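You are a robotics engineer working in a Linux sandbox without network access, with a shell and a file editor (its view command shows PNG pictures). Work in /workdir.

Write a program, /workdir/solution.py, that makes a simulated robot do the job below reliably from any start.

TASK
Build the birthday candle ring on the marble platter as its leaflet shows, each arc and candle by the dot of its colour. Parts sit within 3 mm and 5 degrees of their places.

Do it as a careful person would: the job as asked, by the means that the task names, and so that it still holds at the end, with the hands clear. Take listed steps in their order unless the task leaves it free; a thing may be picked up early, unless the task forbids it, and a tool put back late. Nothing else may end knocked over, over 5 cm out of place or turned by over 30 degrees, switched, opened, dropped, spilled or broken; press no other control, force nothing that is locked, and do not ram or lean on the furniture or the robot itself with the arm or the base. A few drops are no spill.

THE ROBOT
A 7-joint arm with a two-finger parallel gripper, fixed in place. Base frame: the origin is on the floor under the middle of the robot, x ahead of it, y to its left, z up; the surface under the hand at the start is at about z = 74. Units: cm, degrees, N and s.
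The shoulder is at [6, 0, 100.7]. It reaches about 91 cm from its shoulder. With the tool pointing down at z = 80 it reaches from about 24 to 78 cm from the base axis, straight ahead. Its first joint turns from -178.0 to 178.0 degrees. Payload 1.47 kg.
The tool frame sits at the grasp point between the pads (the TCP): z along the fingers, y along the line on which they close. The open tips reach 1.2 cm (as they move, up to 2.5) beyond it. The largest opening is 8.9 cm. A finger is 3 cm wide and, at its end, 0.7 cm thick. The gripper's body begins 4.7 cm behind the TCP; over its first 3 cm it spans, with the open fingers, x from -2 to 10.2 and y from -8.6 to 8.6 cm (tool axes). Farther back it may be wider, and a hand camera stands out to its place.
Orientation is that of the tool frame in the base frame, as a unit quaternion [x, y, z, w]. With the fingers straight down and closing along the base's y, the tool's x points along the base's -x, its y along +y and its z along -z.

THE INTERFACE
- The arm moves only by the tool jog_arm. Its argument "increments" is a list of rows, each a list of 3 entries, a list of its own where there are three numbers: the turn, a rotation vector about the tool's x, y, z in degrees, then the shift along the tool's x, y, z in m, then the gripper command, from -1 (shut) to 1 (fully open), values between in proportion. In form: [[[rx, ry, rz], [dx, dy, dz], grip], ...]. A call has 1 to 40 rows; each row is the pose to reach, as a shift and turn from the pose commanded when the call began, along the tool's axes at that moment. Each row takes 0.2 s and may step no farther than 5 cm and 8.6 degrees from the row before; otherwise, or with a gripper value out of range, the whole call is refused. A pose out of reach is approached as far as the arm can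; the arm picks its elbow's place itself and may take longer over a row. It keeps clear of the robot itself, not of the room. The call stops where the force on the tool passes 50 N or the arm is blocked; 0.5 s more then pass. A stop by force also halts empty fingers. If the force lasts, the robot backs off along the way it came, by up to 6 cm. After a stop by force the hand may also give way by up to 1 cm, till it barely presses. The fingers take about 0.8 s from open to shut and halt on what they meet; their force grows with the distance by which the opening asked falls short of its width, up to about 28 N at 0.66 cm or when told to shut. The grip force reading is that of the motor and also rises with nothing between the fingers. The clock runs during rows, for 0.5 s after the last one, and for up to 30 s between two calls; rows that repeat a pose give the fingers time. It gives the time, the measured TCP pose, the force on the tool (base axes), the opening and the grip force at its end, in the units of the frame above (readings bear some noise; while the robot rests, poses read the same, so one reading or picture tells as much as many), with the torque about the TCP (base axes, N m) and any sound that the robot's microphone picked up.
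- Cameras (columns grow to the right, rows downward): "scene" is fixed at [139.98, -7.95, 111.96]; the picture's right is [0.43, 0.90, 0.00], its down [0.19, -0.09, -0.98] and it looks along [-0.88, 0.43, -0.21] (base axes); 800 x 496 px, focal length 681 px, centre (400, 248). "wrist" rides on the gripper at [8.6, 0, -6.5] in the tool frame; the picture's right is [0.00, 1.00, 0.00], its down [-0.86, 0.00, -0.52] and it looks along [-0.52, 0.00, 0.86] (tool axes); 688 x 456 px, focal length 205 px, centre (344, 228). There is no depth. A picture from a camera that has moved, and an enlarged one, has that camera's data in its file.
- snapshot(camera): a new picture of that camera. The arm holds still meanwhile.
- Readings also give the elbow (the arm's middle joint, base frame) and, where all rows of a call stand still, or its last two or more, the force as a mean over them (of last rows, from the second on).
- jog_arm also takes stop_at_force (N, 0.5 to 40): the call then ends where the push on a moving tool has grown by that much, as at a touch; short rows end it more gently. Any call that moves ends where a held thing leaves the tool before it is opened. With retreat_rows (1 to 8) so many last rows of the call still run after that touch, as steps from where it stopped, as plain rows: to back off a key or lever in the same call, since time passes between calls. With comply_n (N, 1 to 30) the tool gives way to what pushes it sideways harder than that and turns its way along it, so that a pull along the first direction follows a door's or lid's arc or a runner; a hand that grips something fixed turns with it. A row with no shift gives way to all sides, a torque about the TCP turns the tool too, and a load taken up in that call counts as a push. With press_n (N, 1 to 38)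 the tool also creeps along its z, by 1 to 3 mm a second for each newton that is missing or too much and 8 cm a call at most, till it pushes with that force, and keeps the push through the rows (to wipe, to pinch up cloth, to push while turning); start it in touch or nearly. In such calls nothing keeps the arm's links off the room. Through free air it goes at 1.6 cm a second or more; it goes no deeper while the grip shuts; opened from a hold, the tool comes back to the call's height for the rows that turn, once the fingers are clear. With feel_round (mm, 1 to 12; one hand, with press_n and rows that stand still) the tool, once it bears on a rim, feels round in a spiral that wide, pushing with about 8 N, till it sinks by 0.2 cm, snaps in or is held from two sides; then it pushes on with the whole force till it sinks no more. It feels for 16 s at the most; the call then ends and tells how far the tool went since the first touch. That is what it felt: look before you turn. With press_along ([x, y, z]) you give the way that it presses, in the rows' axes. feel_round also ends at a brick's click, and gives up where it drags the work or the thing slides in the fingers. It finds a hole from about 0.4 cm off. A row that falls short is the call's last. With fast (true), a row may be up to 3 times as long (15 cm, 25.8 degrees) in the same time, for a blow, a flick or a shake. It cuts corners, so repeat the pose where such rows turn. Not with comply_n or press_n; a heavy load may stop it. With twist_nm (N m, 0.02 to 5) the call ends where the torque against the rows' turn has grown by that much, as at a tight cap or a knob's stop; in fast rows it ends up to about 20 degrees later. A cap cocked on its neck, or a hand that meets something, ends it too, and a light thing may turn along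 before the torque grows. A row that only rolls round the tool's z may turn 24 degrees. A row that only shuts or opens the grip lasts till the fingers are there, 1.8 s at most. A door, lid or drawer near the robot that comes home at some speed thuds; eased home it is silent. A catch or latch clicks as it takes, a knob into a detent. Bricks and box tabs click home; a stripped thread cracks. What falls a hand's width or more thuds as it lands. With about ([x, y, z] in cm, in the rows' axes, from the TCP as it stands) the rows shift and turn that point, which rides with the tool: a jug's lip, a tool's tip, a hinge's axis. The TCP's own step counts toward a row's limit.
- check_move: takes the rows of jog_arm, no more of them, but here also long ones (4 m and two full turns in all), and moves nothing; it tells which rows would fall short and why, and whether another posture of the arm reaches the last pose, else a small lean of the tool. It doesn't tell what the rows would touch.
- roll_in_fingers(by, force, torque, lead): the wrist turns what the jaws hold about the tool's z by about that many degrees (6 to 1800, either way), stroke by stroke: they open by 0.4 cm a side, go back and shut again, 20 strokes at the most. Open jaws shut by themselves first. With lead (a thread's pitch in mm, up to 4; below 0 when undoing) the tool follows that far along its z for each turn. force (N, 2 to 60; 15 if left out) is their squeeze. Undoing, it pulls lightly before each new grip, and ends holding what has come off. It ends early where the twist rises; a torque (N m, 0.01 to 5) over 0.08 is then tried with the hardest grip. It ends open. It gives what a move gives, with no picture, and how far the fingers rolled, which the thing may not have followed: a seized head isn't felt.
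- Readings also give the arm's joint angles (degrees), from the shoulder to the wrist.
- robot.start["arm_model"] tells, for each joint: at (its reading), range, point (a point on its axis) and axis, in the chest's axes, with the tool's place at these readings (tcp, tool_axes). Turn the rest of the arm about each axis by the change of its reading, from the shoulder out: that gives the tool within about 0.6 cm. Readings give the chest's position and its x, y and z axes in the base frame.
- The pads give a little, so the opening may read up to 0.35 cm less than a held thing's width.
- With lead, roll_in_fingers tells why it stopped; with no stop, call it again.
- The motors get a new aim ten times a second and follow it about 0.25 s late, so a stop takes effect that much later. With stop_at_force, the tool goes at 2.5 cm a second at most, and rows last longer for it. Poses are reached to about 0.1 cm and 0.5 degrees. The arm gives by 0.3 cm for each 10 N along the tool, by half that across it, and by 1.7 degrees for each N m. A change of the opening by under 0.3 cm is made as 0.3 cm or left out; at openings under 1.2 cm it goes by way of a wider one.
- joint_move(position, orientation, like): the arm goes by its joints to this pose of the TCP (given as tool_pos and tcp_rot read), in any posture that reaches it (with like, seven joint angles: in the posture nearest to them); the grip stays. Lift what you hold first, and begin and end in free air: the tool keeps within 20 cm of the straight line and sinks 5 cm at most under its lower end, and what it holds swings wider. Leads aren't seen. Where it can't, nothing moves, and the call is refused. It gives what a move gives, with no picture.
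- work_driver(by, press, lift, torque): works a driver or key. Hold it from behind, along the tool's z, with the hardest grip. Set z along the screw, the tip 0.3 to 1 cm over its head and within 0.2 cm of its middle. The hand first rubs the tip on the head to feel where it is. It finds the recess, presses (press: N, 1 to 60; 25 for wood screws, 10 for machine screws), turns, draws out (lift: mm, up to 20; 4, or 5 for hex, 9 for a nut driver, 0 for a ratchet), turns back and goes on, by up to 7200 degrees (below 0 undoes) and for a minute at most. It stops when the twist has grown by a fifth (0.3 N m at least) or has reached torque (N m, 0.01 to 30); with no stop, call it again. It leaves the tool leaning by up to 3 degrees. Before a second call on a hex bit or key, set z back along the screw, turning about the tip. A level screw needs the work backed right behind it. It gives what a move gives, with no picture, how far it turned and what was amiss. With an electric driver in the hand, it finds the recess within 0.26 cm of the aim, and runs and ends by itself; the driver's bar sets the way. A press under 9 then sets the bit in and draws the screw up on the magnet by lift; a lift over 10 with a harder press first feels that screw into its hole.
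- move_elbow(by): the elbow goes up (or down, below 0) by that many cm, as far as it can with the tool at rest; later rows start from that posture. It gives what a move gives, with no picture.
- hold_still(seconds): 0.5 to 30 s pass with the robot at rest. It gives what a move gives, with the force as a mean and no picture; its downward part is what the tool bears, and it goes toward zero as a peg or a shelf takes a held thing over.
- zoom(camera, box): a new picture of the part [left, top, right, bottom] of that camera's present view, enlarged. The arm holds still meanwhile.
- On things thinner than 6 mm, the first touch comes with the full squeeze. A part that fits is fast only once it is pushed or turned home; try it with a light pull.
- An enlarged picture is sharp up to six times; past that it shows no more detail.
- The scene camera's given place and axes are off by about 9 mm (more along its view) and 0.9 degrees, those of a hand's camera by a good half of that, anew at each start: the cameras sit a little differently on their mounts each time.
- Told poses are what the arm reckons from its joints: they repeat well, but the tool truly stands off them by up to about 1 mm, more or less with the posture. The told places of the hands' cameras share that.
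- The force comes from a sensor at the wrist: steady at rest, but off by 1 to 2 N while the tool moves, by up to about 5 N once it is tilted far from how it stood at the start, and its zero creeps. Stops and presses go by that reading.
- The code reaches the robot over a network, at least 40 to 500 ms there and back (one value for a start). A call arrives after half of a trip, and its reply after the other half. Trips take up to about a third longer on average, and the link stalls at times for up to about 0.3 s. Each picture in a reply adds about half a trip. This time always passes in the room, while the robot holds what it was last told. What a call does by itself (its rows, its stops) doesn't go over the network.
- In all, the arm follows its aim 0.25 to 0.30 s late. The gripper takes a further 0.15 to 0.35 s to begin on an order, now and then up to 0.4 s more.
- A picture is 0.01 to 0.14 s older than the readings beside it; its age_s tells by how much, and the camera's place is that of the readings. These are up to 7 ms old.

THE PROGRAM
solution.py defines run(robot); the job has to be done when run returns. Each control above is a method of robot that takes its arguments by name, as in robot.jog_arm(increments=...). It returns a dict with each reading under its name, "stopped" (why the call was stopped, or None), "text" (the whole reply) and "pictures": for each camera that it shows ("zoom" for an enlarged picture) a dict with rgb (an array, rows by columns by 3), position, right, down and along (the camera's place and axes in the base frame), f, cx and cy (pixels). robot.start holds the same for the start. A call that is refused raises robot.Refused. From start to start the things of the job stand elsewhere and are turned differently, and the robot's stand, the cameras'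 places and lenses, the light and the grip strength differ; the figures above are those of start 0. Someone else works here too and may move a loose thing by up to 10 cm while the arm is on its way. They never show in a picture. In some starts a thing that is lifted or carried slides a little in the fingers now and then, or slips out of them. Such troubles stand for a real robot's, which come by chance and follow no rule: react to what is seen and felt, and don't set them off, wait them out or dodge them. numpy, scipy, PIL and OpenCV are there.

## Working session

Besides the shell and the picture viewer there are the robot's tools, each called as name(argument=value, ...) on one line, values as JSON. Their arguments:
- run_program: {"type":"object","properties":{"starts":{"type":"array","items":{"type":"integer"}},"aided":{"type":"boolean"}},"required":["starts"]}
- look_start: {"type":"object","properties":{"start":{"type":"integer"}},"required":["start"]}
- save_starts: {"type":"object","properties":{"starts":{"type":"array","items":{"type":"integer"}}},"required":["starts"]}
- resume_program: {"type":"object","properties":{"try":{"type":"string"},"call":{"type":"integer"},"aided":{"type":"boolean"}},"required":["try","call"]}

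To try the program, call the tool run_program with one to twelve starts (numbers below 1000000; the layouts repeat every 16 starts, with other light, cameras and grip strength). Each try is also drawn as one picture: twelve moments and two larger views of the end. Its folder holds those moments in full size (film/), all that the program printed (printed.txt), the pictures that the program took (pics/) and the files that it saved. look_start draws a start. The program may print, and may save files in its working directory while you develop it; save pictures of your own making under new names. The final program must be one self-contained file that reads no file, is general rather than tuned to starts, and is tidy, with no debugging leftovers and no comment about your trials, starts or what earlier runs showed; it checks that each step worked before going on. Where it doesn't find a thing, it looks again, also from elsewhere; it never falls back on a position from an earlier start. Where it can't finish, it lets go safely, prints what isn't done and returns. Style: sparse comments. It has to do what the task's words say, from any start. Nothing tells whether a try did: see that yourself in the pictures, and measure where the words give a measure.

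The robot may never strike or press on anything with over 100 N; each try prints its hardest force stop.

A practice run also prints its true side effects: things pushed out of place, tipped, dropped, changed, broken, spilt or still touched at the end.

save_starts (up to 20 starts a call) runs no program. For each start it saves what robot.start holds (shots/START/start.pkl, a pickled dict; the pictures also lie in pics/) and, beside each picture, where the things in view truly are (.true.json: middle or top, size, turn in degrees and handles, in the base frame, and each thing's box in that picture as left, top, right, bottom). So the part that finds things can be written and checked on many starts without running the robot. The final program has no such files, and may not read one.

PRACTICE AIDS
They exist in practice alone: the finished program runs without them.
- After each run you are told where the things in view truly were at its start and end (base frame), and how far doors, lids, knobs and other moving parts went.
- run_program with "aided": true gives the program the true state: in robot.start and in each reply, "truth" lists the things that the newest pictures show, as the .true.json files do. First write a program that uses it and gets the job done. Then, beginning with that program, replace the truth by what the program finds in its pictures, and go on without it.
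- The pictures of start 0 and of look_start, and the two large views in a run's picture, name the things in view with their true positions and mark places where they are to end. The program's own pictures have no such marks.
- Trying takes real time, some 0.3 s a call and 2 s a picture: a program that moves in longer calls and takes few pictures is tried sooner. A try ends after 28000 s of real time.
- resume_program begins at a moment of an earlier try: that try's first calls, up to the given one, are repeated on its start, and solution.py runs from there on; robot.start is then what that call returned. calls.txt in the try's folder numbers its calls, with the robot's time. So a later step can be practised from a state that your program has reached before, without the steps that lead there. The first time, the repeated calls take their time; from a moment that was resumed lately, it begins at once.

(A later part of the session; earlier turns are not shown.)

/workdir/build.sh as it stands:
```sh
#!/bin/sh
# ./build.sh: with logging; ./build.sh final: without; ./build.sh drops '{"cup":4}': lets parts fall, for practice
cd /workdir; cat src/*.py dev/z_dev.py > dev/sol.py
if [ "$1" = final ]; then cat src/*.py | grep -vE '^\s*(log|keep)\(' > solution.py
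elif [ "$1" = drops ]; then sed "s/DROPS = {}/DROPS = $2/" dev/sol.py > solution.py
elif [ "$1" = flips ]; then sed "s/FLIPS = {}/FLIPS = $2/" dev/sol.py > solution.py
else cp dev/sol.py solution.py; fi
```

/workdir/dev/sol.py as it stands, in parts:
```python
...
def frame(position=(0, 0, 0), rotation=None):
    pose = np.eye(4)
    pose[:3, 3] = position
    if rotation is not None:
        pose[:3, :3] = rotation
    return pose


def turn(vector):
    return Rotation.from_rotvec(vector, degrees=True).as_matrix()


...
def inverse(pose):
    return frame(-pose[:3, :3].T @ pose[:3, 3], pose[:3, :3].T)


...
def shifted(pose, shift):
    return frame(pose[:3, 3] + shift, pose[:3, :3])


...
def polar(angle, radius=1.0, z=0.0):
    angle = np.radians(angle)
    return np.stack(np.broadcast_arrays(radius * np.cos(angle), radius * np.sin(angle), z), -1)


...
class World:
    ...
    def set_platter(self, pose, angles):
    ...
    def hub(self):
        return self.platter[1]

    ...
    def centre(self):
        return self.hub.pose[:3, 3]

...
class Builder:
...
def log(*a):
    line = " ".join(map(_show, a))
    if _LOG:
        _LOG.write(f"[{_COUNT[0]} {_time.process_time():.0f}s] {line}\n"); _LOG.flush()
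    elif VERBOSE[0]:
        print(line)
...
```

```bash
cd /workdir && sed -n 1030,1400p solution.py
```

```text
        self.dot_angles = dict(zip(COLOURS, angles))
        self.platter = [Thing("marble", None, pose), Thing("hub", "wood", pose)]
        for colour, angle in self.dot_angles.items():
            self.platter += [Thing("dot", colour, pose @ frame(polar(angle, DOT_CIRCLE, HUB_TOP))),
                             Thing("pin", "yellow", pose @ frame(polar(angle + PIN_FROM_DOT, RING_MIDDLE, MARBLE_TOP)))]
        for step, thing in self.seated.items():
            thing.pose = self.seat(step)

    @property
    def hub(self):
        return self.platter[1]

    @property
    def centre(self):
        return self.hub.pose[:3, 3]

    @property
    def level(self):
        return self.centre[2] if self.platter else NOMINAL_TABLE

    @property
    def built(self):
        return self.platter + list(self.seated.values())

    @property
    def things(self):
        return self.built + self.fixtures + self.loose

    def seat(self, step):
        """Where the leaflet wants the part of a step, which is a kind and the colour of its dot."""
        kind, colour = step
        angle = self.dot_angles.get(colour, 0)
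        place = {"arc": Z * MARBLE_TOP, "stem": Z * 2.1, "hat": Z * 7.1,
                 "cup": polar(angle, RING_MIDDLE, 2.7), "candle": polar(angle, RING_MIDDLE, 3.1)}[kind]
        return self.hub.pose @ frame(place, turn(Z * (angle - 45)))

    def widen_table(self):
        """The table is only trusted between things that have been seen standing on it."""
        points = np.vstack([self.table] + [thing.skin[:, :2] for thing in self.things if thing.tilt < 5])
        self.table = cv2.convexHull(points.astype(np.float32))[:, 0]

    def resting_places(self, thing, tilt, spin, lift):
        """Poses on free parts of the table from which an awkwardly lying part is easier to take."""
        inland = {tuple(spot): cv2.pointPolygonTest(self.table, spot[:2].tolist(), True)
                  for spot in self.centre + lattice(spread(36, 2), spread(36, 2), [1])}
        spots = [spot for spot in inland if inland[spot] > 2.5 and self.room(np.array([spot]), skip=thing) > 2.9]
        rolls = thing.kind != "arc"
        footprint = ROLLING_ROOM if rolls else (thing.shape.skin[::6] - thing.shape.middle) @ turn(Z * -spin)
        places = []
        for aside in (-110, 110) if rolls or tilt > 90 else range(0, 360, 30):
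            ranked = []
            for spot in map(np.array, spots):
                heading = turn(Z * (azimuth(spot) + aside))
                faces_platter = heading[:, 0] @ (spot - self.centre) < 0
                if rolls and faces_platter or self.room(spot + footprint @ heading.T, skip=thing) < 1:
                    continue
                rotation = heading @ turn(Y * tilt) @ turn(Z * spin)
                lying = thing.at(frame(spot - rotation @ thing.shape.middle, rotation))
                ease = 2 * min(inland[tuple(spot)], 8) + 4 * self.room(spot + 1.5 * footprint @ heading.T, skip=thing)
                ranked.append((abs(norm((spot - SHOULDER)[:2]) - 45) - ease,
                               shifted(lying.pose, Z * (self.level + lift - lying.skin[:, 2].min()))))
            places += [pose for _, pose in sorted(ranked, key=first)[:9 if rolls else 5:4]]
        return dict(enumerate(places))

    def room(self, points, extra=0.0, skip=None):
        """The least distance, up to 3 cm, from the points to a thing."""
        least, extra = 3.0, np.broadcast_to(extra, len(points))
        low, high = points.min(0), points.max(0)
        things = [thing for thing in self.things if thing is not skip]
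        for thing in things + [Thing("wick", None, thing.pose) for thing in things if thing.kind == "candle"]:
            middle, radius = thing.middle, thing.shape.radius + 3.7
            if norm(middle - np.clip(middle, low, high)) < radius:
                least = min(least, (thing.distance(points) - extra).min())
        return least

    def hand_room(self, pose, gap, skip=None):
        """The room that the hand and wrist have to the things, and to the table."""
        points, extra = hand_skin(round(gap, 1))
        points = np.vstack([apply(pose, points), wrist(pose) + WRIST_SKIN])
        extra = np.concatenate([extra, np.zeros(len(WRIST_SKIN))])
        return self.room(points, extra, skip), (points[:, 2] - extra).min() - self.level


def effort(pose, centre):
    """How awkward a pose of the tool is; infinite where the arm cannot take it."""
    tilt, twist = tilt_and_twist(pose)
    stretch = norm(wrist(pose) - SHOULDER)
    if norm(tilt) > MOST_TILT or abs(twist) > 150 or not 11.5 < stretch < 63.6:
        return np.inf
    overhang = max(0.0, norm((apply(pose, MOUNT[:3, 3]) - centre)[:2]) - 30)
    return (norm(tilt) / 30) ** 2 + (twist / 130) ** 4 + (twist / 200) ** 2 + max(0, stretch - 60) / 3 + overhang / 4


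def pinch(site, lean, inset, depth):
    """The tool's pose when the pads touch the site `inset` from their lower side and `depth` from their ends."""
    contact = np.array([np.copysign(1, lean) * (inset - 1.5), 0, tip_reach(site.width) - depth])
    return frame(Z * site.height, pointing_down(0, lean)) @ frame(-contact)


def arc_holds():
    """An arc is held from the top; one that lies upside down from below, and one on edge by its faces."""
    top, below, faces = SITES["arc"]
    for angle, side in itertools.product(range(22, 76, 6), (90, -90)):
        across, off_middle = frame(polar(angle, 7.6), turn(Z * (angle + side))), ((angle - 46) / 25) ** 2
        for lean in spread(14, 7):
            rise = top.lowest - top.height + 1.5 * np.sin(np.radians(abs(lean)))
            yield off_middle + abs(lean) / 2, top, shifted(across, Z * rise) @ pinch(top, lean, 1.5, 0)
        for lean in (-130, -122, -114, 114, 122, 130, 180):
            yield below.cost, below, across @ pinch(below, lean, 1.5 if lean == 180 else 2.1, 1.3)
        for radius, way in ((RING_INNER + 0.8, -90), (RING_OUTER - 0.8, 90)):
            sideways = frame(polar(angle, radius, faces.height), turn(Z * angle) @ turn(Y * way) @ turn(Z * side))
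            yield off_middle, faces, sideways @ frame(-Z * faces.height) @ pinch(faces, 0, 1.5, 1)


@functools.lru_cache(maxsize=None)
def holds(kind):
    """Ways to hold a kind, as (cost, site, pose of the tool in the part's frame)."""
    if kind == "arc":
        return list(arc_holds())
    result = []
    for site, lean, inset in itertools.product(SITES[kind], spread(132, 6), (2.6, 2.1, 1.5, 1.2, 0.9, 0.6, 0.43)):
        sine, cosine = np.sin(np.radians(abs(lean))), np.cos(np.radians(lean))
        deepest = min(1.5, (site.height - site.lowest - inset * sine + min(0, 3 * cosine)) / max(cosine, 0.01))
        for depth in {depth for depth in (deepest, 0.8, 0.35) if 0.34 < depth <= deepest}:
            cost = site.cost + 0.4 / min(inset, 3 - inset) + 0.6 / depth
            result.append((cost, site, pinch(site, lean, inset, depth)))
    return result


def centred(in_hand, height):
    """A round part's pose in the tool frame once the pads have closed on it at that height."""
    rotation = turn(swing(in_hand[:3, 2], in_hand[:3, 2] * (1, 0, 1))) @ in_hand[:3, :3]
    return frame(apply(in_hand, Z * height) * (1, 0, 1) - height * rotation[:, 2], rotation)


def spins(kind, pose):
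    """Turns about its own axis that leave a part as it is; they include those that set its y level."""
    if kind == "arc":
        return [np.eye(4)]
    return [frame(rotation=turn(Z * (bearing(pose[2, :2]) + angle))) for angle in range(0, 360, 15)]


def tightness(world, pose, thing, width, plays):
    """The cost of coming straight down to the pose with the best play between the pads, and that opening."""
    best = np.inf, width
    for play in plays:
        room, over_table = world.hand_room(pose, width + play, thing)
        if over_table < 0.06:
            break
        if room > 0:
            room = min([room] + [world.hand_room(shifted(pose, upward(pose) * rise), width + play, thing)[0]
                                 for rise in (2, 5)])
        room = min(room, play / 2)
        if room > -0.1:
            best = min(best, (12 * max(0.0, 0.7 - room) ** 2 + 40 * max(0.0, 0.15 - room), width + play))
        if room > 0.45:
            break
    return best


def best_poses(world, poses, thing, width, plays):
    """The three cheapest of the poses, as (cost, index, opening)."""
    ranked = []
    for cost, index in sorted((effort(pose, world.centre), index) for index, pose in enumerate(poses)):
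        if cost == np.inf or len(ranked) >= 3 and cost > ranked[0][0]:
            break
        extra, opening = tightness(world, poses[index], thing, width, plays)
        if extra < np.inf:
            ranked = sorted(ranked + [(cost + extra, index, opening)])
    return ranked[:3]


def ways_to_put(world, thing, width, hold, targets):
    """The cheapest ways to bring a held part to each of the targets, as (cost, target's key, tool pose)."""
    ways = []
    for key, target in targets.items():
        poses = [target @ spin @ hold for spin in spins(thing.kind, target)]
        length = norm(target[:3, 3] - thing.middle) / 8
        ways += [(cost + length, key, poses[index]) for cost, index, _ in best_poses(world, poses, thing, width, [0.9])
                 if world.hand_room(poses[index], width, thing)[0] > -0.05]
    return ways


def plans(world, thing, targets):
    """Ways to take the thing to one of the targets, the cheapest first."""
    turns = spins(thing.kind, thing.pose)
    ends = [np.array([pose @ spin for spin in spins(thing.kind, pose)]) for pose in (thing.pose, *targets.values())]

    def rough_cost(way):
        tilts = [np.degrees(np.arccos(np.clip(-(poses @ way[2])[:, 2, 2].min(), -1, 1))) for poses in ends[:2]]
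        return way[0] + np.square(tilts).sum() / 30 ** 2 if max(tilts) < MOST_TILT else np.inf

    result, usable = [], 0
    for cost, site, hold in sorted((way for way in holds(thing.kind) if rough_cost(way) < np.inf), key=rough_cost):
        takes = best_poses(world, ends[0] @ hold, thing, site.width, (1.5, 0.9, 0.6, 0.4))
        puts = ways_to_put(world, thing, site.width, hold, targets) if takes else []
        result += [Plan(cost + take_cost + put_cost, site, turns[index] @ hold, opening, key, put)
                   for (take_cost, index, opening), (put_cost, key, put) in itertools.product(takes, puts)]
        usable += bool(puts)
        if usable >= (18 if thing.kind == "arc" else 4) and min(plan.cost for plan in result) < 7 + usable / 2:
            break
    return sorted(result, key=lambda plan: plan.cost)


# ---------------------------------------------------------------- the job

STEPS = ([("arc", colour) for colour in COLOURS] + [("stem", None), ("hat", None)]
         + [("cup", colour) for colour in COLOURS] + [("candle", colour) for colour in COLOURS])
HOSTS = {"hat": "stem", "cup": "arc", "candle": "cup"}
SEARCH_ORDER = ("arc", "hat", "candle", "cup", "stem")
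# Where the camera looks from: azimuth beside the platter's, distance from the shoulder, height, lean.
SURVEY = ((-33, 44, 31, 28), (0, 44, 31, 28), (33, 44, 31, 28),
          (42, 41, 31, -3), (6, 41, 31, -3), (-30, 41, 31, -3),
          (-40, 58, 33, 28), (-14, 60, 33, 28), (12, 60, 33, 28), (38, 58, 33, 28),
          (20, 50, 35, 55), (5, 50, 35, 55), (-10, 50, 35, 55))
HIGH = 22.0
SEATED = 0.18
MOST_SETBACKS = 8


def part_of(step):
    """The kind and paint of the part that a step takes."""
    return step[0], {"stem": "cream", "hat": "red", "cup": "yellow"}.get(step[0], step[1])


def host_of(step):
    return (HOSTS[step[0]], step[1]) if step[0] in HOSTS else None


def name_of(step):
    return f"{step[0]} by the {step[1]} dot" if step[1] else f"toadstool {step[0]}"


def misplacement(thing, pose):
    """How far the thing is shifted and turned from the pose."""
    turned = norm(turn_vector(inverse(pose) @ thing.pose))
    if thing.kind != "arc":
        turned = angle_between(pose[:3, 2], thing.pose[:3, 2])
    return norm(thing.middle - thing.at(pose).middle), turned


class Builder:
    def __init__(self, robot):
        self.robot, self.arm, self.world = robot, Arm(robot), World()
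        self.lenses = {"wrist": Lens(), "scene": Lens()}
        self.views, self.doubts = [], []
        self.held = self.site = self.in_hand = self.taken_from = None
        self.setbacks, self.given_up = 0, {}

    # ------------------------------------------------------------ looking

    def view(self, picture, camera):
        return View(picture, self.lenses[camera], self.arm.gap, None if camera == "wrist" else self.arm.pose)

    def wide_view(self):
        self.arm.rest()
        return self.view(self.robot.snapshot(camera="wrist")["pictures"]["wrist"], "wrist")

    def close_view(self, points, margin, camera="wrist"):
        self.arm.rest()
        whole = self.view(self.robot.start["pictures"][camera], camera)
        if camera == "wrist":
            whole.told = self.arm.pose @ MOUNT
        pixels = whole.project((points[:, None] + margin * np.vstack([np.eye(3), -np.eye(3)])).reshape(-1, 3))
        low = np.clip(pixels.min(0), 0, whole.size - 40)
        high = np.clip(pixels.max(0), low + 40, whole.size)
        reply = self.robot.zoom(camera=camera, box=[int(edge) for edge in (*low, *high)])
        return self.view(reply["pictures"]["zoom"], camera)

    def overlook(self, heading, radius, height, lean):
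        rotation = pointing_down(heading, lean)
        eye = SHOULDER * (1, 1, 0) + polar(heading, radius, self.world.level + height)
        return self.wide_view() if self.arm.swing_to(frame(eye - rotation @ MOUNT[:3, 3], rotation)) else None

    def circle(self, thing, distance, twists=(-80, 0, 80), margin=1.5):
        """Close views of the thing from several sides."""
        views, heading = [], azimuth(thing.middle)
        for twist in twists:
            for back, lean in itertools.product(distance + np.array([0, 4, 8]), (0, 15, 30, 42)):
                rotation = turn(polar(heading - 90, lean)) @ pointing_down(heading + twist)
                pose = frame(thing.middle - back * rotation[:, 2], rotation)
                if (effort(pose, self.world.centre) < np.inf and min(self.world.hand_room(pose, FULL_GAP)) > 1.6
                        and self.arm.can_follow(self.route(pose))):
                    self.travel(pose)
                    views.append(self.close_view(thing.skin, margin))
                    break
        return views

    def find_platter(self):
        """Looks round until the dots on the hub are seen, and notes roughly where it is."""
        likeliest = 0.7 * azimuth(self.arm.pose[:3, 3])
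        for heading in sorted(spread(100, 20), key=lambda heading: abs(heading - likeliest)):
            view = self.overlook(heading, 46, 38 - 4 * (self.setbacks % 3), 18)
            dots = find_dots(view, self.world.level + HUB_TOP) if view else None
            if dots is not None:
                self.world.set_platter(*platter_from(dots))
                return
        raise Trouble("the platter is not to be seen")

    def calibrate_wrist(self, views):
        lens = self.lenses["wrist"]
        sightings = [(view, find_dots(view, self.world.level + HUB_TOP)) for view in views]
        sightings = [(view, view.project(dots)) for view, dots in sightings if dots is not None]
        if len(sightings) < 4:
            raise Trouble("the platter's dots were not seen often enough")
        pose, angles, errors = calibrate(lens, sightings)
        if np.sort(errors)[-2] > 0.2:
            lens.offset = np.eye(4)
            raise Trouble("the views of the platter do not agree")
        self.world.set_platter(pose, angles)
        lens.white = table_white(views, self.world.centre)
        for view in views:
            view.forget_colours()

    def track_platter(self, views):
        """Measures the platter anew, and searches round its place if it has been moved."""
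        world, angles = self.world, list(self.world.dot_angles.values())
        views = best_views(world.hub, views, 6)
        fits = [(fit(world.built, views, world.built, ON_LEVEL, 0.5), world.hub.pose)]
        if fits[0][0] < 0.5:
            world.set_platter(moved_platter(world.platter, views), angles)
            fits.append((fit(world.built, views, world.built, ON_LEVEL, 0.5), world.hub.pose))
        score, pose = max(fits, key=first)
        world.set_platter(pose if score > 0.3 else fits[0][1], angles)
        if score <= 0.3:
            raise Trouble("the platter is not to be seen")

    def survey(self):
        """Looks over the table from many sides and notes where everything is."""
        world, first_time = self.world, self.lenses["wrist"].white is None
        self.views, views = [], []
        self.arm.grip(FULL_GAP)
        if first_time:
            self.find_platter()
            self.views = self.circle(world.hub, 17, (0, -100, 100), 2)
        heading = azimuth(world.centre) + (0, 6, -6)[self.setbacks % 3]
        for aside, *rest in SURVEY:
            if view := self.overlook(heading + aside, *rest):
                doubts = [thing for thing in self.doubts if view.sees(thing.skin, []).all()]
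                views += [view] + [self.close_view(thing.skin, 5) for thing in doubts]
        self.straighten()
        if len(views) < 6:
            raise Trouble("the table cannot be looked over")
        if first_time:
            self.calibrate_wrist(self.views + views)
        self.track_platter(views)
        self.views, world.loose = views, []
        for step in reversed(STEPS):
            bears_another = any(host_of(other) == step for other in world.seated)
            if step in world.seated and not bears_another and not self.sits_well(step, views):
                thing = world.seated.pop(step)
                if fit_part(thing, best_views(thing, views, 6), world.built, ANY_WAY, 0.8) > 0.52:
                    world.loose.append(thing)
        if len(world.seated) < len(STEPS):
            self.find_parts()
        if self.lenses["scene"].white is None:
            self.calibrate_scene()

    def find_parts(self):
        world = self.world
        leaflet = find_leaflet(self.views, world.centre)
        world.fixtures = [leaflet] if leaflet else [thing for thing in world.fixtures if thing.kind == "leaflet"]
        search = Search(self.views, world.centre, 46, world.things)
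        rack = search.find("rack", "wood")
        world.fixtures += [rack] if rack else []
        missing = sorted((step for step in STEPS if step not in world.seated), key=lambda s: SEARCH_ORDER.index(s[0]))
        for step in missing:
            if len(self.parts_for(step)) < sum(part_of(other) == part_of(step) for other in missing):
                world.loose += filter(None, [search.find(*part_of(step))])
        world.widen_table()
        self.doubts = search.doubts[:2]
```

```bash
cd /workdir && sed -n 1400,1740p solution.py
```

```text
        self.doubts = search.doubts[:2]
        for step in missing:
            for thing in self.parts_for(step):
                shift, turned = misplacement(thing, world.seat(step))
                if shift < 0.25 and turned < 4:
                    world.seated[step] = thing.at(world.seat(step))
                    world.loose.remove(thing)

    def parts_for(self, step):
        return [thing for thing in self.world.loose if (thing.kind, thing.paint) == part_of(step)]

    def calibrate_scene(self):
        world = self.world
        view = self.close_view(world.centre + polar(np.arange(0, 360, 30), 22, 4), 5, "scene")
        view.lens.white = table_white([view], world.centre)
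        align_roughly(view, world.things)
        align(view, world.things, [], (2, 2, 2, 1.5, 1.5, 1.5), 1.2)

    def sits_well(self, step, views):
        seated = self.world.seated[step]
        thing, others = seated.at(seated.pose), [other for other in self.world.things if other is not seated]
        score = fit([thing], best_views(thing, views, 6), others, (0.2, 0.2, 0.03, 2, 2, 2), 0.3)
        shift, turned = misplacement(thing, self.world.seat(step))
        return score > 0.45 and shift < 0.3 and turned < 5

    # ------------------------------------------------------------ moving

    def route(self, end):
        """A way up, across and down. Parts are carried as low as is clear, so that they cannot fall far."""
        start, world = self.arm.aim, self.world
        points = hand_skin(round(max(self.arm.opening, self.arm.gap), 1))[0][::3]
        if self.held:
            points = np.vstack([points, apply(self.in_hand, self.held.shape.skin)])
        step, height = (2.2, 2.0) if self.held else (3.5, 13.0)
        across, tops = [start] + sweep(start, end, step), []
        for pose in across:
            cloud = apply(pose, points)
            rises = np.arange(max(0.0, world.level + height - cloud[:, 2].min()), 18)
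            tops.append(pose[2, 3] + next((rise for rise in rises if world.room(cloud + Z * rise) > 1.4), 18))
        tops = ndimage.maximum_filter1d(tops, 3)
        tops = np.minimum(np.maximum.accumulate(tops), np.maximum.accumulate(tops[::-1])[::-1])
        way = [start, *(shifted(pose, Z * (top - pose[2, 3])) for pose, top in zip(across, tops)), end]
        return [pose for a, b in zip(way, way[1:])
                for pose in straight(a, b, 1.5 if a is start or b is end else step + 1)]

    def travel(self, end):
        arm = self.arm
        way = self.route(end)
        if not arm.can_follow(way):
            self.straighten()
            way = self.route(end)
            if not arm.can_follow(way):
                raise Trouble("a pose is out of reach")
        if not arm.follow(way + [end]):
            raise Trouble(arm.reply["stopped"] or "the arm fell short")

    def straighten(self):
        """Raises the hand and points it down, with the arm in its plain posture."""
        arm = self.arm
        if arm.line(shifted(arm.aim, Z * max(0.0, self.world.level + HIGH - arm.aim[2, 3])), 3.0):
            heading, radius = azimuth(arm.aim[:3, 3]), np.clip(norm((arm.aim[:3, 3] - SHOULDER)[:2]), 38, 50)
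            arm.swing_to(frame(SHOULDER * (1, 1, 0) + polar(heading, radius, arm.aim[2, 3]), pointing_down(heading)))

    def set_down(self, pose):
        """Lays the held part at a pose, or else on whatever is below it, and lets go."""
        arm, rest = self.arm, pose @ inverse(self.in_hand)
        with contextlib.suppress(Trouble):
            self.travel(shifted(rest, Z * 3))
        arm.line(shifted(arm.aim, Z * min(0.0, rest[2, 3] - 0.1 - arm.aim[2, 3])), 0.2, stop_at_force=3)
        self.release()

    def back_off(self):
        """Puts back what is held and raises the hand."""
        arm = self.arm
        arm.grip(arm.opening)
        if self.held and self.still_holds():
            self.set_down(self.taken_from)
        elif arm.opening == 0:
            arm.grip(min(FULL_GAP, arm.gap + 0.9))
        self.held = None
        self.straighten()

    # ------------------------------------------------------------ taking

    def examine(self, thing):
        """Makes sure of the pose of a part that is not standing, and of which end is which."""
        self.arm.opening = FULL_GAP
        views = self.circle(thing, 9) + best_views(thing, self.views, 2)
        others = [other for other in self.world.things if other is not thing]
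        fits = [(fit([guess], views, others, ANY_WAY, 0.5), guess) for guess in (thing, turned_over(thing))]
        score, best = max(fits, key=first)
        if score < 0.4:
            raise Trouble("the part is not where it was seen")
        thing.pose = best.pose
        rest_on(thing, self.world.level)
        self.views = self.views + views[:-2]

    def choose(self, thing, targets):
        """The cheapest plan that the arm can follow, or None."""
        @functools.lru_cache(maxsize=None)
        def in_reach(numbers):
            pose = np.reshape(numbers, (4, 4))
            above = shifted(pose, Z * 9)
            return self.arm.can_follow(sweep(self.arm.aim, above) + straight(above, pose, 2))

        for plan in plans(self.world, thing, targets)[:30]:
            if all(in_reach(tuple(pose.ravel())) for pose in (thing.pose @ plan.hold, plan.put)):
                return plan
        return None

    def look_again(self, thing):
        """From just above the part, makes sure that it and its neighbours are where they were seen."""
        others = [other for other in self.world.things if other is not thing]
        before, view = thing.pose, self.close_view(thing.skin, 1.2)
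        if settle(thing, self.world.level) is not ON_LEVEL:
            fit_at_rest(thing, [view] + best_views(thing, self.views, 4), others, self.world.level)
        score = fit_part(thing, [view], others, ON_LEVEL, 0.5)
        if score < 0.55 or misplacement(thing, before)[0] > 0.6:
            raise Trouble("the part is not where it was seen")
        neighbours = [other for other in self.world.loose + self.world.fixtures
                      if other is not thing and other.distance(thing.middle) < 16]
        view = self.wide_view() if neighbours and self.setbacks < 3 else None
        for other in neighbours if view else []:
            edges = gather_edges([other], [view], self.world.things, 0.3)
            if edges and edges.rim.sum() > 70 and edges.painted[edges.rim].mean() < 0.25:
                raise Trouble("something next to the part has been moved")

    def still_holds(self):
        return abs(self.arm.gap - self.site.width + 0.1) < 0.45

    def clear_of(self, thing, pose, room):
        """The shift that takes the open fingers from the pose to that far over the thing."""
        tips = apply(pose, hand_skin(round(self.arm.opening, 1))[0])[:, 2].min()
        return upward(pose) * max(4.0, thing.skin[:, 2].max() + room - tips)

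    def reach_down(self, thing, plan, rise):
        """Lowers the open fingers round the part. In a narrow gap they try its middle, then a little to each side."""
        arm, seen, play = self.arm, thing.pose @ plan.hold, (plan.opening - plan.site.width) / 2

        def room(aside):
            return min(self.world.hand_room(seen @ frame(Y * aside), plan.opening, thing)[0], play - abs(aside))

        asides = max(spread(0.12, 0.02), key=room) + np.array([0, 0.1, -0.1]) if play < 0.35 else [0]
        for aside in asides:
            grasp = seen @ frame(Y * aside)
            arrived = arm.line(shifted(grasp, rise)) and arm.line(grasp, 0.4, stop_at_force=5)
            if arrived or norm(arm.pose[:3, 3] - grasp[:3, 3]) < 0.25:
                thing.pose = grasp @ inverse(plan.hold)
                return
        raise Trouble("the fingers met something on their way down")

    def take(self, thing, plan):
        arm = self.arm
        arm.opening = plan.opening
        grasp = thing.pose @ plan.hold
        rise = self.clear_of(thing, grasp, 2.0)
        self.travel(shifted(grasp, rise))
        self.look_again(thing)
        self.reach_down(thing, plan, rise - unit(rise) * 1.1)
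        arm.grip(0.0)
        self.held, self.site, self.taken_from = thing, plan.site, thing.pose
        self.in_hand = inverse(arm.pose) @ thing.pose
        if not self.still_holds():
            raise Trouble("the fingers did not close on the part")
        self.world.loose.remove(thing)
        if thing.kind != "arc":
            self.in_hand = centred(self.in_hand, plan.site.height)
        view = self.close_view(apply(arm.pose @ self.in_hand, thing.shape.skin), 0.8)
        thing.pose = view.tool @ self.in_hand
        spin = 3 if thing.kind == "arc" else FIXED
        fit([thing], [view], self.world.things, (0.1, 0.1, FIXED, FIXED, FIXED, spin), 0.2)
        self.in_hand = inverse(view.tool) @ thing.pose

    # ------------------------------------------------------------ fitting

    def check_hold(self):
        """Finds out whether the part has slid in the fingers; the scene camera gives the view from the side."""
        thing, world = self.held, self.world
        if not self.still_holds():
            raise Trouble("the part slipped out of the fingers")
        skin = apply(self.arm.pose @ self.in_hand, thing.shape.skin)
        view, side = self.close_view(skin, 1.0), self.close_view(skin - Z, 5, "scene")
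        thing.pose = view.tool @ self.in_hand
        align(side, world.built, world.loose + [thing], (0.2, 0.2) + (FIXED,) * 4, 0.3)

        def support(guess):
            return sum(weight * agreement(gather_edges([guess], [picture], world.things, 0.1))
                       for picture, weight in ((view, 1.0), (side, 0.4)))

        best = support(thing) + 0.12
        for lean in (0, -8, 8, -18, 18, -30, 30):
            guess = thing.at(view.tool @ frame(Z, turn(Y * lean)) @ frame(-Z) @ inverse(view.tool) @ thing.pose)
            fit([guess], [view, side], world.things, (0.5, 0.05, 0.5, 0.5, 10, 2), 0.8, view.tool)
            score = support(guess)
            if score > best:
                best, self.in_hand = score, inverse(view.tool) @ guess.pose
            if best > 0.72:
                break

    def find_seat(self, step):
        """Measures the seat from where the hand is now."""
        world = self.world
        others = world.things + [self.held.at(self.arm.pose @ self.in_hand)]
        view = self.wide_view()
        score = fit(world.built, [view], others, (0.5, 0.5, FIXED, FIXED, FIXED, 3), 0.5)
        if score < 0.4:
            raise Trouble("the platter is not where it was seen")
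        seat = world.seat(step)
        if step[0] in ("cup", "candle"):
            host = world.seated[host_of(step)]
            seen = host.at(host.pose)
            view = self.close_view(seat[None, :3, 3] + Z, 3.0)
            fit([seen], [view], [other for other in others if other is not host], (0.05, 0.05) + (FIXED,) * 4, 0.2)
            seat = shifted(seat, seen.middle - host.middle)
        return seat

    def tool_for(self, target, like):
        """The pose of the tool nearest to `like` that has the held part at the target."""
        part = inverse(target) @ like @ self.in_hand
        spin = 0 if self.held.kind == "arc" else bearing(turn(swing(part[:3, 2], Z)) @ part[:3, 0])
        return target @ frame(rotation=turn(Z * spin)) @ inverse(self.in_hand)

    def push_home(self, put, feel_below):
        """Pushes the held part down for as long as it sinks, feeling round where it stands on a rim."""
        arm, before = self.arm, np.inf

        def height():
            return arm.pose[2, 3] - put[2, 3]

        while SEATED < height() < before - 0.1:
            before = height()
            arm.line(shifted(put, -Z * 0.3), 0.15, stop_at_force=8)
            if max(SEATED, before - 0.1) < height() < feel_below:
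                arm.follow([arm.aim] * 2, press_n=12, feel_round=3, press_along=(-arm.aim[2, :3]).tolist())
                arm.aim = arm.pose
        return height() <= SEATED

    def insert(self, step, put):
        arm, depth = self.arm, JOINT_DEPTHS[step[0]]
        self.travel(shifted(put, Z * (depth + 1.6)))
        for attempt in range(3):
            seat = self.find_seat(step)
            self.check_hold()
            put = self.tool_for(seat, put)
            if min(self.world.hand_room(put, arm.gap + 0.9)) < -0.2:
                raise Trouble("the part has slid too far in the fingers")
            if not arm.line(shifted(put, Z * (depth + 0.3)), 0.7):
                raise Trouble("the part met something over its seat")
            if self.push_home(put, depth + (0.3 if attempt else -0.1)):
                return
            arm.line(shifted(arm.aim, Z * (put[2, 3] + depth + 1.6 - arm.aim[2, 3])), 0.7)
        raise Trouble("the part does not go into its seat")

    def release(self):
        """Lets go and rises; a tilted part is given room to settle."""
        arm, thing = self.arm, self.held
        thing.pose = arm.pose @ self.in_hand
        self.held = None
        wide = thing.tilt > 25 and min(self.world.hand_room(arm.pose, arm.gap + 2.5)) > 0.1
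        arm.opening = arm.gap + (2.5 if wide else 0.9)
        arm.follow([arm.pose] * 3)
        if not arm.line(shifted(arm.aim, self.clear_of(thing, arm.pose, 2.5)), 1.0):
            raise Trouble("the hand did not come clear")

    def carry_out(self, steps):
        """Does one of the steps, which all take the same sort of part."""
        world = self.world
        parts = self.parts_for(steps[0])
        if not parts:
            raise Trouble("the part is not to be seen")
        seats = {step: world.seat(step) for step in steps}
        in_the_way = [thing for thing in world.loose if thing.kind == "arc" and thing not in parts
                      and norm((thing.skin - world.centre)[:, :2]).min() < RING_OUTER]
        if in_the_way:
            parts, seats = in_the_way, {}
        for thing in sorted(parts, key=lambda part: -part.tilt - norm(part.middle - SHOULDER)):
            if thing.tilt > 25:
                self.examine(thing)
            plan = self.choose(thing, seats) if seats else None
            for rest, lift in itertools.product(RESTS[thing.kind], (0.0, 1.3, 2.6)[:3 if thing.kind == "hat" else 2]):
                plan = plan or self.choose(thing, world.resting_places(thing, *rest, lift))
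            if plan:
                break
        else:
            raise Trouble("the part cannot be gripped where it is")
        self.take(thing, plan)
        if plan.target not in seats:
            self.set_down(plan.put @ self.in_hand)
            raise Trouble("the part could only be laid down elsewhere")
        self.insert(plan.target, plan.put)
        self.release()
        world.seated[plan.target] = thing.at(world.seat(plan.target))
        near = self.close_view(thing.skin, 1.0)
        self.straighten()
        if not (self.sits_well(plan.target, [near]) or self.sits_well(plan.target, [self.close_view(thing.skin, 1.0)])):
            raise Trouble("the part does not sit as it should")

    def next_steps(self):
        """The first open step, or all open cups, since these may go in any order."""
        seated = self.world.seated
        ready = [step for step in STEPS if step not in seated and step not in self.given_up
                 and (host_of(step) is None or host_of(step) in seated)]
        return [step for step in ready if step == ready[0] or step[0] == ready[0][0] == "cup"]

    def build(self):
        """Works through the steps, with a survey at the start, after each setback and at the end."""
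        known = checked = False
        for _ in range(90):
            steps = self.next_steps() if known else []
            if checked and not steps:
                break
            try:
                if steps:
                    checked = False
                    self.carry_out(steps)
                    self.setbacks = 0
                else:
                    self.back_off()
                    self.survey()
                    known = checked = True
            except (Trouble, self.robot.Refused) as trouble:
                known, self.setbacks = False, self.setbacks + 1
                if self.setbacks >= MOST_SETBACKS:
                    self.given_up = {**dict.fromkeys(steps or STEPS, trouble), **self.given_up}
                    self.setbacks, checked = 0, not steps
        with contextlib.suppress(Trouble, self.robot.Refused):
            self.back_off()
        for step in STEPS:
            if step not in self.world.seated:
                print(f"Not done: {name_of(step)} ({self.given_up.get(step, 'an earlier step is missing')}).")


def run(robot):
    Builder(robot).build()
```

```bash
cd /workdir && cat dev/z_dev.py && cat dev/chk.py && ls runs 2>/dev/null | tail -5; ls
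```

```text
import time as _time, pickle as _pickle
_LOG = None
_EVENTS = []
_COUNT = [0]
def _show(x):
    if isinstance(x, Thing):
        return f"<{x.paint} {x.kind} {_show(x.pose[:3, 3])} t{x.tilt:.1f} b{bearing(x.pose[:3, 2] if x.kind != 'arc' else x.pose[:3, 0]):.0f}>"
    if isinstance(x, np.ndarray) and x.shape == (4, 4):
        return _show(x[:3, 3]) + "r" + str(np.round(turn_vector(x), 1).tolist()).replace(" ", "")
    if isinstance(x, np.ndarray):
        return str(np.round(x, 2).tolist()).replace(" ", "")
    if isinstance(x, (float, np.floating)):
        return f"{x:.2f}"
    return str(x)
def log(*a):
    line = " ".join(map(_show, a))
    if _LOG:
        _LOG.write(f"[{_COUNT[0]} {_time.process_time():.0f}s] {line}\n"); _LOG.flush()
    elif VERBOSE[0]:
        print(line)
VERBOSE = [False]
def keep(name, **k):
    def pack(v):
        if isinstance(v, View):
            d = {a: b for a, b in v.__dict__.items() if a not in ("balanced", "contrast", "paints", "open_pixels", "rgb", "lens")}
            return ("view", d, cv2.imencode(".png", v.rgb)[1], dict(v.lens.__dict__))
        if isinstance(v, Thing):
            return ("thing", v.kind, v.paint, v.pose.copy())
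        if isinstance(v, list):
            return [pack(x) for x in v]
        return v
    if _LOG:
        _EVENTS.append((name, _COUNT[0], {a: pack(b) for a, b in k.items()}))
if "run" in globals():
    _run = run
    class _Robot:
        def __init__(self, r):
            self.r = r; self.start = r.start; self.Refused = r.Refused; self.truth = None
            if "wrist" not in r.start["pictures"] or "scene" not in r.start["pictures"]:
                self.start = {**r.start, "pictures": {c: r.snapshot(camera=c)["pictures"][c] for c in ("wrist", "scene")}}
        def __getattr__(self, n):
            def call(**k):
                _COUNT[0] += 1
                reply = getattr(self.r, n)(**k)
                if reply.get("stopped"):
                    log("STOP", reply["stopped"], np.array(reply["contact_force"]))
                if n in ("zoom", "snapshot"):
                    self.truth = reply.get("truth")
                return reply
            return call
    DROPS = {}
    _travel = Builder.travel
    _rng = []
    def _dropping(self, end):
        if self.held and DROPS.get(self.held.kind, 0) > 0 and self.held.at(self.taken_from).tilt < 10 and self.setbacks == 0:
            DROPS[self.held.kind] -= 1
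            _rng or _rng.append(np.random.default_rng(int(abs(self.world.centre[0]) * 1e4)))
            way = self.route(end)
            self.arm.follow(way[:_rng[0].integers(4, 10)])
            log("TEST DROP", self.held.at(self.arm.pose @ self.in_hand))
            self.arm.grip(self.arm.gap + 1.5)
            self.arm.grip(0.0)
            raise Trouble("test drop")
        _travel(self, end)
    Builder.travel = _dropping
    FLIPS = {}
    _carry = Builder.carry_out
    def _flipping(self, steps):
        key = steps[0][0] if steps[0][0] in ("cup", "hat", "stem") else " ".join(steps[0])
        parts = [p for p in self.parts_for(steps[0]) if p.tilt < 10]
        if FLIPS.get(key, 0) > 0 and parts and self.setbacks == 0:
            FLIPS[key] -= 1
            thing, plan = parts[0], None
            true = thing.pose
            if thing.kind == "arc":
                thing.pose = turned_over(thing).pose
            rests = {"arc": RESTS["arc"][3:7], "hat": [(110, 0), (105, 0)], "cup": [(108, 0), (100, 0)], "candle": [(90, 0)], "stem": [(95, 0)]}[thing.kind]
            for rest, lift in itertools.product(rests, (1.3, 2.5)):
                plan = plan or self.choose(thing, self.world.resting_places(thing, *rest, lift))
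            pretended, thing.pose = thing.pose, true
            log("TEST FLIP", thing, bool(plan))
            if plan:
                self.take(thing, plan._replace(hold=inverse(true) @ pretended @ plan.hold))
                self.set_down(plan.put @ self.in_hand)
                self.setbacks = -1 if FLIPS[key] == 0 else 0
                raise Trouble("test flip")
        _carry(self, steps)
    Builder.carry_out = _flipping
    def run(robot):
        global _LOG
        _LOG = open("log.txt", "w")
        try:
            _run(_Robot(robot))
        finally:
            _pickle.dump(_EVENTS, open("events.pkl", "wb"))
import sys,re,glob
for d in sorted(glob.glob(f'/workdir/runs/{sys.argv[1]}_*')):
    L=open(d+'/log.txt').read().split('\n'); print('==',d.split('/')[-1],L[-2][:12],open(d+'/printed.txt').read()[-300:].strip())
    for l in L:
        if re.search(sys.argv[2] if len(sys.argv)>2 else 'TROUBLE|SLID|gone|left the tool|felt',l): print('  ',re.sub(r' \d+s\]',']',l)[:int(sys.argv[3]) if len(sys.argv)>3 else 130])
026_start82
026_start98
027_start28
027_start62
027_start79
build.sh
dev
mont.py
pics
runs
shots
solution.py
src
start0
v
```

```bash
cd /workdir && cp solution.py /tmp/final_a.py && cp -r src /tmp/src_028 && python3 - <<'EOF'
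p='dev/z_dev.py'; s=open(p).read()
s=s.replace('''    def run(robot):
        global _LOG''','''    MOVES = {}
    _insert = Builder.insert
    def _moving(self, step, put):
        key = step[0] if step[0] in ("cup", "hat", "stem") else " ".join(step)
        if key in MOVES and self.setbacks == 0:
            _rng or _rng.append(np.random.default_rng(int(abs(self.world.centre[0]) * 1e4)))
            world, size = self.world, MOVES.pop(key)
            pose = shifted(world.hub.pose, polar(_rng[0].uniform(0, 360), size)) @ frame(rotation=turn(Z * _rng[0].uniform(-2, 2) * size))
            put = pose @ inverse(world.hub.pose) @ put
            log("TEST MOVE", key, world.hub.pose, pose)
            world.set_platter(pose, list(world.dot_angles.values()))
        _insert(self, step, put)
    Builder.insert = _moving
    def run(robot):
        global _LOG''')
open(p,'w').write(s)
p='build.sh'; s=open(p).read()
s=s.replace('else cp dev','elif [ "$1" = moves ]; then sed "s/MOVES = {}/MOVES = $2/" dev/sol.py > solution.py\nelse cp dev')
open(p,'w').write(s)
EOF
./build.sh moves '{"arc red":2,"arc green":5,"stem":3,"cup":8,"candle red":1,"candle blue":4}' && grep -n "MOVES =" solution.py
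```

```text
1856:    MOVES = {"arc red":2,"arc green":5,"stem":3,"cup":8,"candle red":1,"candle blue":4}
```

run_program(starts=[28,62,79])

```text
start 28: the program ran to its end; ended at 1057 s after 850 calls; force stops 0; side effects: none; picture: runs/028_start28/film.png
truly, at the start (base frame, cm): round marble platter middle [28.2, 45.5, 75.7], turned 0.0 degrees; red wooden arc middle [6.0, 47.9, 75.0], turned 42.0 degrees; brass candle cup middle [46.6, 70.1, 75.4], turned -134.0 degrees; red candle middle [50.3, 38.3, 80.0], turned 0.0 degrees; yellow wooden arc middle [6.2, 32.3, 75.0], turned 45.0 degrees; brass candle cup middle [55.5, 38.6, 75.4], turned -142.0 degrees; yellow candle middle [50.3, 47.5, 80.0], turned 0.0 degrees; green wooden arc middle [3.0, 55.9, 75.0], turned 39.0 degrees; brass candle cup middle [35.9, 61.9, 75.4], turned 160.0 degrees; green candle middle [50.3, 33.7, 80.0], turned 0.0 degrees; blue wooden arc middle [2.8, 39.1, 75.0], turned 30.0 degrees; brass candle cup middle [54.4, 50.5, 75.4], turned -113.0 degrees; blue candle middle [50.3, 42.9, 80.0], turned 0.0 degrees; toadstool stem middle [36.2, 29.0, 76.9], turned -57.0 degrees; toadstool hat middle [28.1, 30.1, 75.2], turned 102.0 degrees
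truly, at the end (base frame, cm): round marble platter middle [28.2, 45.5, 75.7], turned 0.0 degrees; red wooden arc middle [32.5, 50.5, 77.0], turned -1.0 degrees; brass candle cup middle [33.8, 51.0, 78.0], turned -157.0 degrees; red candle middle [33.8, 51.0, 82.5], turned 9.0 degrees; yellow wooden arc middle [23.3, 49.9, 77.0], turned 89.0 degrees; brass candle cup middle [22.7, 40.2, 78.0], turned 124.0 degrees; yellow candle middle [22.7, 51.1, 82.5], turned 31.0 degrees; green wooden arc middle [23.9, 40.7, 77.0], turned 179.0 degrees; brass candle cup middle [22.8, 51.1, 78.0], turned -162.0 degrees; green candle middle [22.7, 40.3, 82.5], turned 30.0 degrees; blue wooden arc middle [33.1, 41.2, 77.0], turned -90.0 degrees; brass candle cup middle [33.6, 40.1, 78.0], turned 120.0 degrees; blue candle middle [33.6, 40.1, 82.5], turned 15.0 degrees; toadstool stem middle [28.1, 45.6, 79.0], turned -24.0 degrees; toadstool hat middle [28.2, 45.6, 82.3], turned 107.0 degrees; candle rack middle [47.5, 43.0, 75.0], turned 0.0 degrees

start 62: the program ran to its end; ended at 1277 s after 987 calls; force stops 0; side effects: none; picture: runs/028_start62/film.png
truly, at the start (base frame, cm): round marble platter middle [28.2, 49.5, 75.7], turned -10.0 degrees; red wooden arc middle [5.9, 47.8, 75.0], turned 33.0 degrees; brass candle cup middle [16.3, 28.4, 75.4], turned -17.0 degrees; red candle middle [50.3, 38.3, 80.0], turned 0.0 degrees; yellow wooden arc middle [4.8, 32.2, 75.0], turned 41.0 degrees; brass candle cup middle [51.1, 59.0, 75.4], turned 17.0 degrees; yellow candle middle [50.3, 47.5, 80.0], turned 0.0 degrees; green wooden arc middle [3.2, 56.2, 75.0], turned 25.0 degrees; brass candle cup middle [45.1, 25.8, 75.4], turned 80.0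 degrees; green candle middle [50.3, 33.7, 80.0], turned 0.0 degrees; blue wooden arc middle [4.9, 38.3, 75.0], turned 41.0 degrees; brass candle cup middle [24.6, 33.1, 75.4], turned 169.0 degrees; blue candle middle [50.3, 42.9, 80.0], turned 0.0 degrees; toadstool stem middle [56.4, 35.6, 76.9], turned -82.0 degrees; toadstool hat middle [33.3, 29.1, 75.2], turned 153.0 degrees
truly, at the end (base frame, cm): round marble platter middle [28.2, 49.5, 75.7], turned -10.0 degrees; red wooden arc middle [33.2, 53.7, 77.0], turned -9.0 degrees; brass candle cup middle [23.7, 55.8, 78.0], turned -11.0 degrees; red candle middle [34.5, 54.1, 82.5], turned 23.0 degrees; yellow wooden arc middle [24.0, 54.5, 77.0], turned 80.0 degrees; brass candle cup middle [34.5, 54.0, 78.0], turned 171.0 degrees; yellow candle middle [23.7, 55.9, 82.5], turned 16.0 degrees; green wooden arc middle [23.1, 45.4, 77.0], turned 171.0 degrees; brass candle cup middle [32.6, 43.3, 78.0], turned 60.0 degrees; green candle middle [21.9, 45.2, 82.5], turned 16.0 degrees; blue wooden arc middle [32.3, 44.5, 77.0], turned -100.0 degrees; brass candle cup middle [21.9, 45.1, 78.0], turned 175.0 degrees; blue candle middle [32.7, 43.3, 82.5], turned 14.0 degrees; toadstool stem middle [28.2, 49.5, 79.0], turned 177.0 degrees; toadstool hat middle [28.2, 49.5, 82.3], turned 172.0 degrees; candle rack middle [47.5, 43.0, 75.0], turned 0.0 degrees

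start 79: the program ran to its end; ended at 1573 s after 1007 calls; force stops 0; side effects: none; picture: runs/028_start79/film.png
truly, at the start (base frame, cm): round marble platter middle [37.5, 47.5, 75.7], turned 0.0 degrees; red wooden arc middle [13.8, 48.5, 75.0], turned 60.0 degrees; brass candle cup middle [65.5, 28.6, 75.4], turned 26.0 degrees; red candle middle [60.3, 38.3, 80.0], turned 0.0 degrees; yellow wooden arc middle [14.8, 32.1, 75.0], turned 44.0 degrees; brass candle cup middle [49.7, 56.7, 75.3], turned 42.0 degrees; yellow candle middle [60.3, 47.5, 80.0], turned 0.0 degrees; green wooden arc middle [15.9, 56.7, 75.0], turned 54.0 degrees; brass candle cup middle [40.8, 28.9, 75.4], turned -109.0 degrees; green candle middle [60.3, 33.7, 80.0], turned 0.0 degrees; blue wooden arc middle [13.8, 37.8, 75.0], turned 45.0 degrees; brass candle cup middle [59.1, 63.0, 75.4], turned -32.0 degrees; blue candle middle [60.3, 42.9, 80.0], turned 0.0 degrees; toadstool stem middle [66.4, 43.8, 76.9], turned -1.0 degrees; toadstool hat middle [29.1, 32.4, 75.2], turned 4.0 degrees; candle rack middle [57.5, 43.0, 75.0], turned 0.0 degrees
truly, at the end (base frame, cm): round marble platter middle [37.4, 47.4, 75.7], turned -1.0 degrees; red wooden arc middle [41.6, 52.2, 77.0], turned -1.0 degrees; brass candle cup middle [42.8, 41.8, 78.0], turned -22.0 degrees; red candle middle [42.9, 52.7, 82.5], turned 0.0 degrees; yellow wooden arc middle [32.5, 51.7, 77.0], turned 89.0 degrees; brass candle cup middle [31.9, 42.0, 78.0], turned 154.0 degrees; yellow candle middle [32.1, 52.9, 82.5], turned 21.0 degrees; green wooden arc middle [33.1, 42.5, 77.0], turned 179.0 degrees; brass candle cup middle [32.0, 52.9, 78.0], turned -87.0 degrees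; green candle middle [31.9, 42.1, 82.5], turned 5.0 degrees; blue wooden arc middle [42.2, 43.0, 77.0], turned -91.0 degrees; brass candle cup middle [42.9, 52.7, 78.0], turned -33.0 degrees; blue candle middle [42.8, 41.8, 82.5], turned 12.0 degrees; toadstool stem middle [37.4, 47.4, 79.0], turned -132.0 degrees; toadstool hat middle [37.4, 47.4, 82.3], turned 29.0 degrees; candle rack middle [57.5, 43.0, 75.0], turned 0.0 degrees
```

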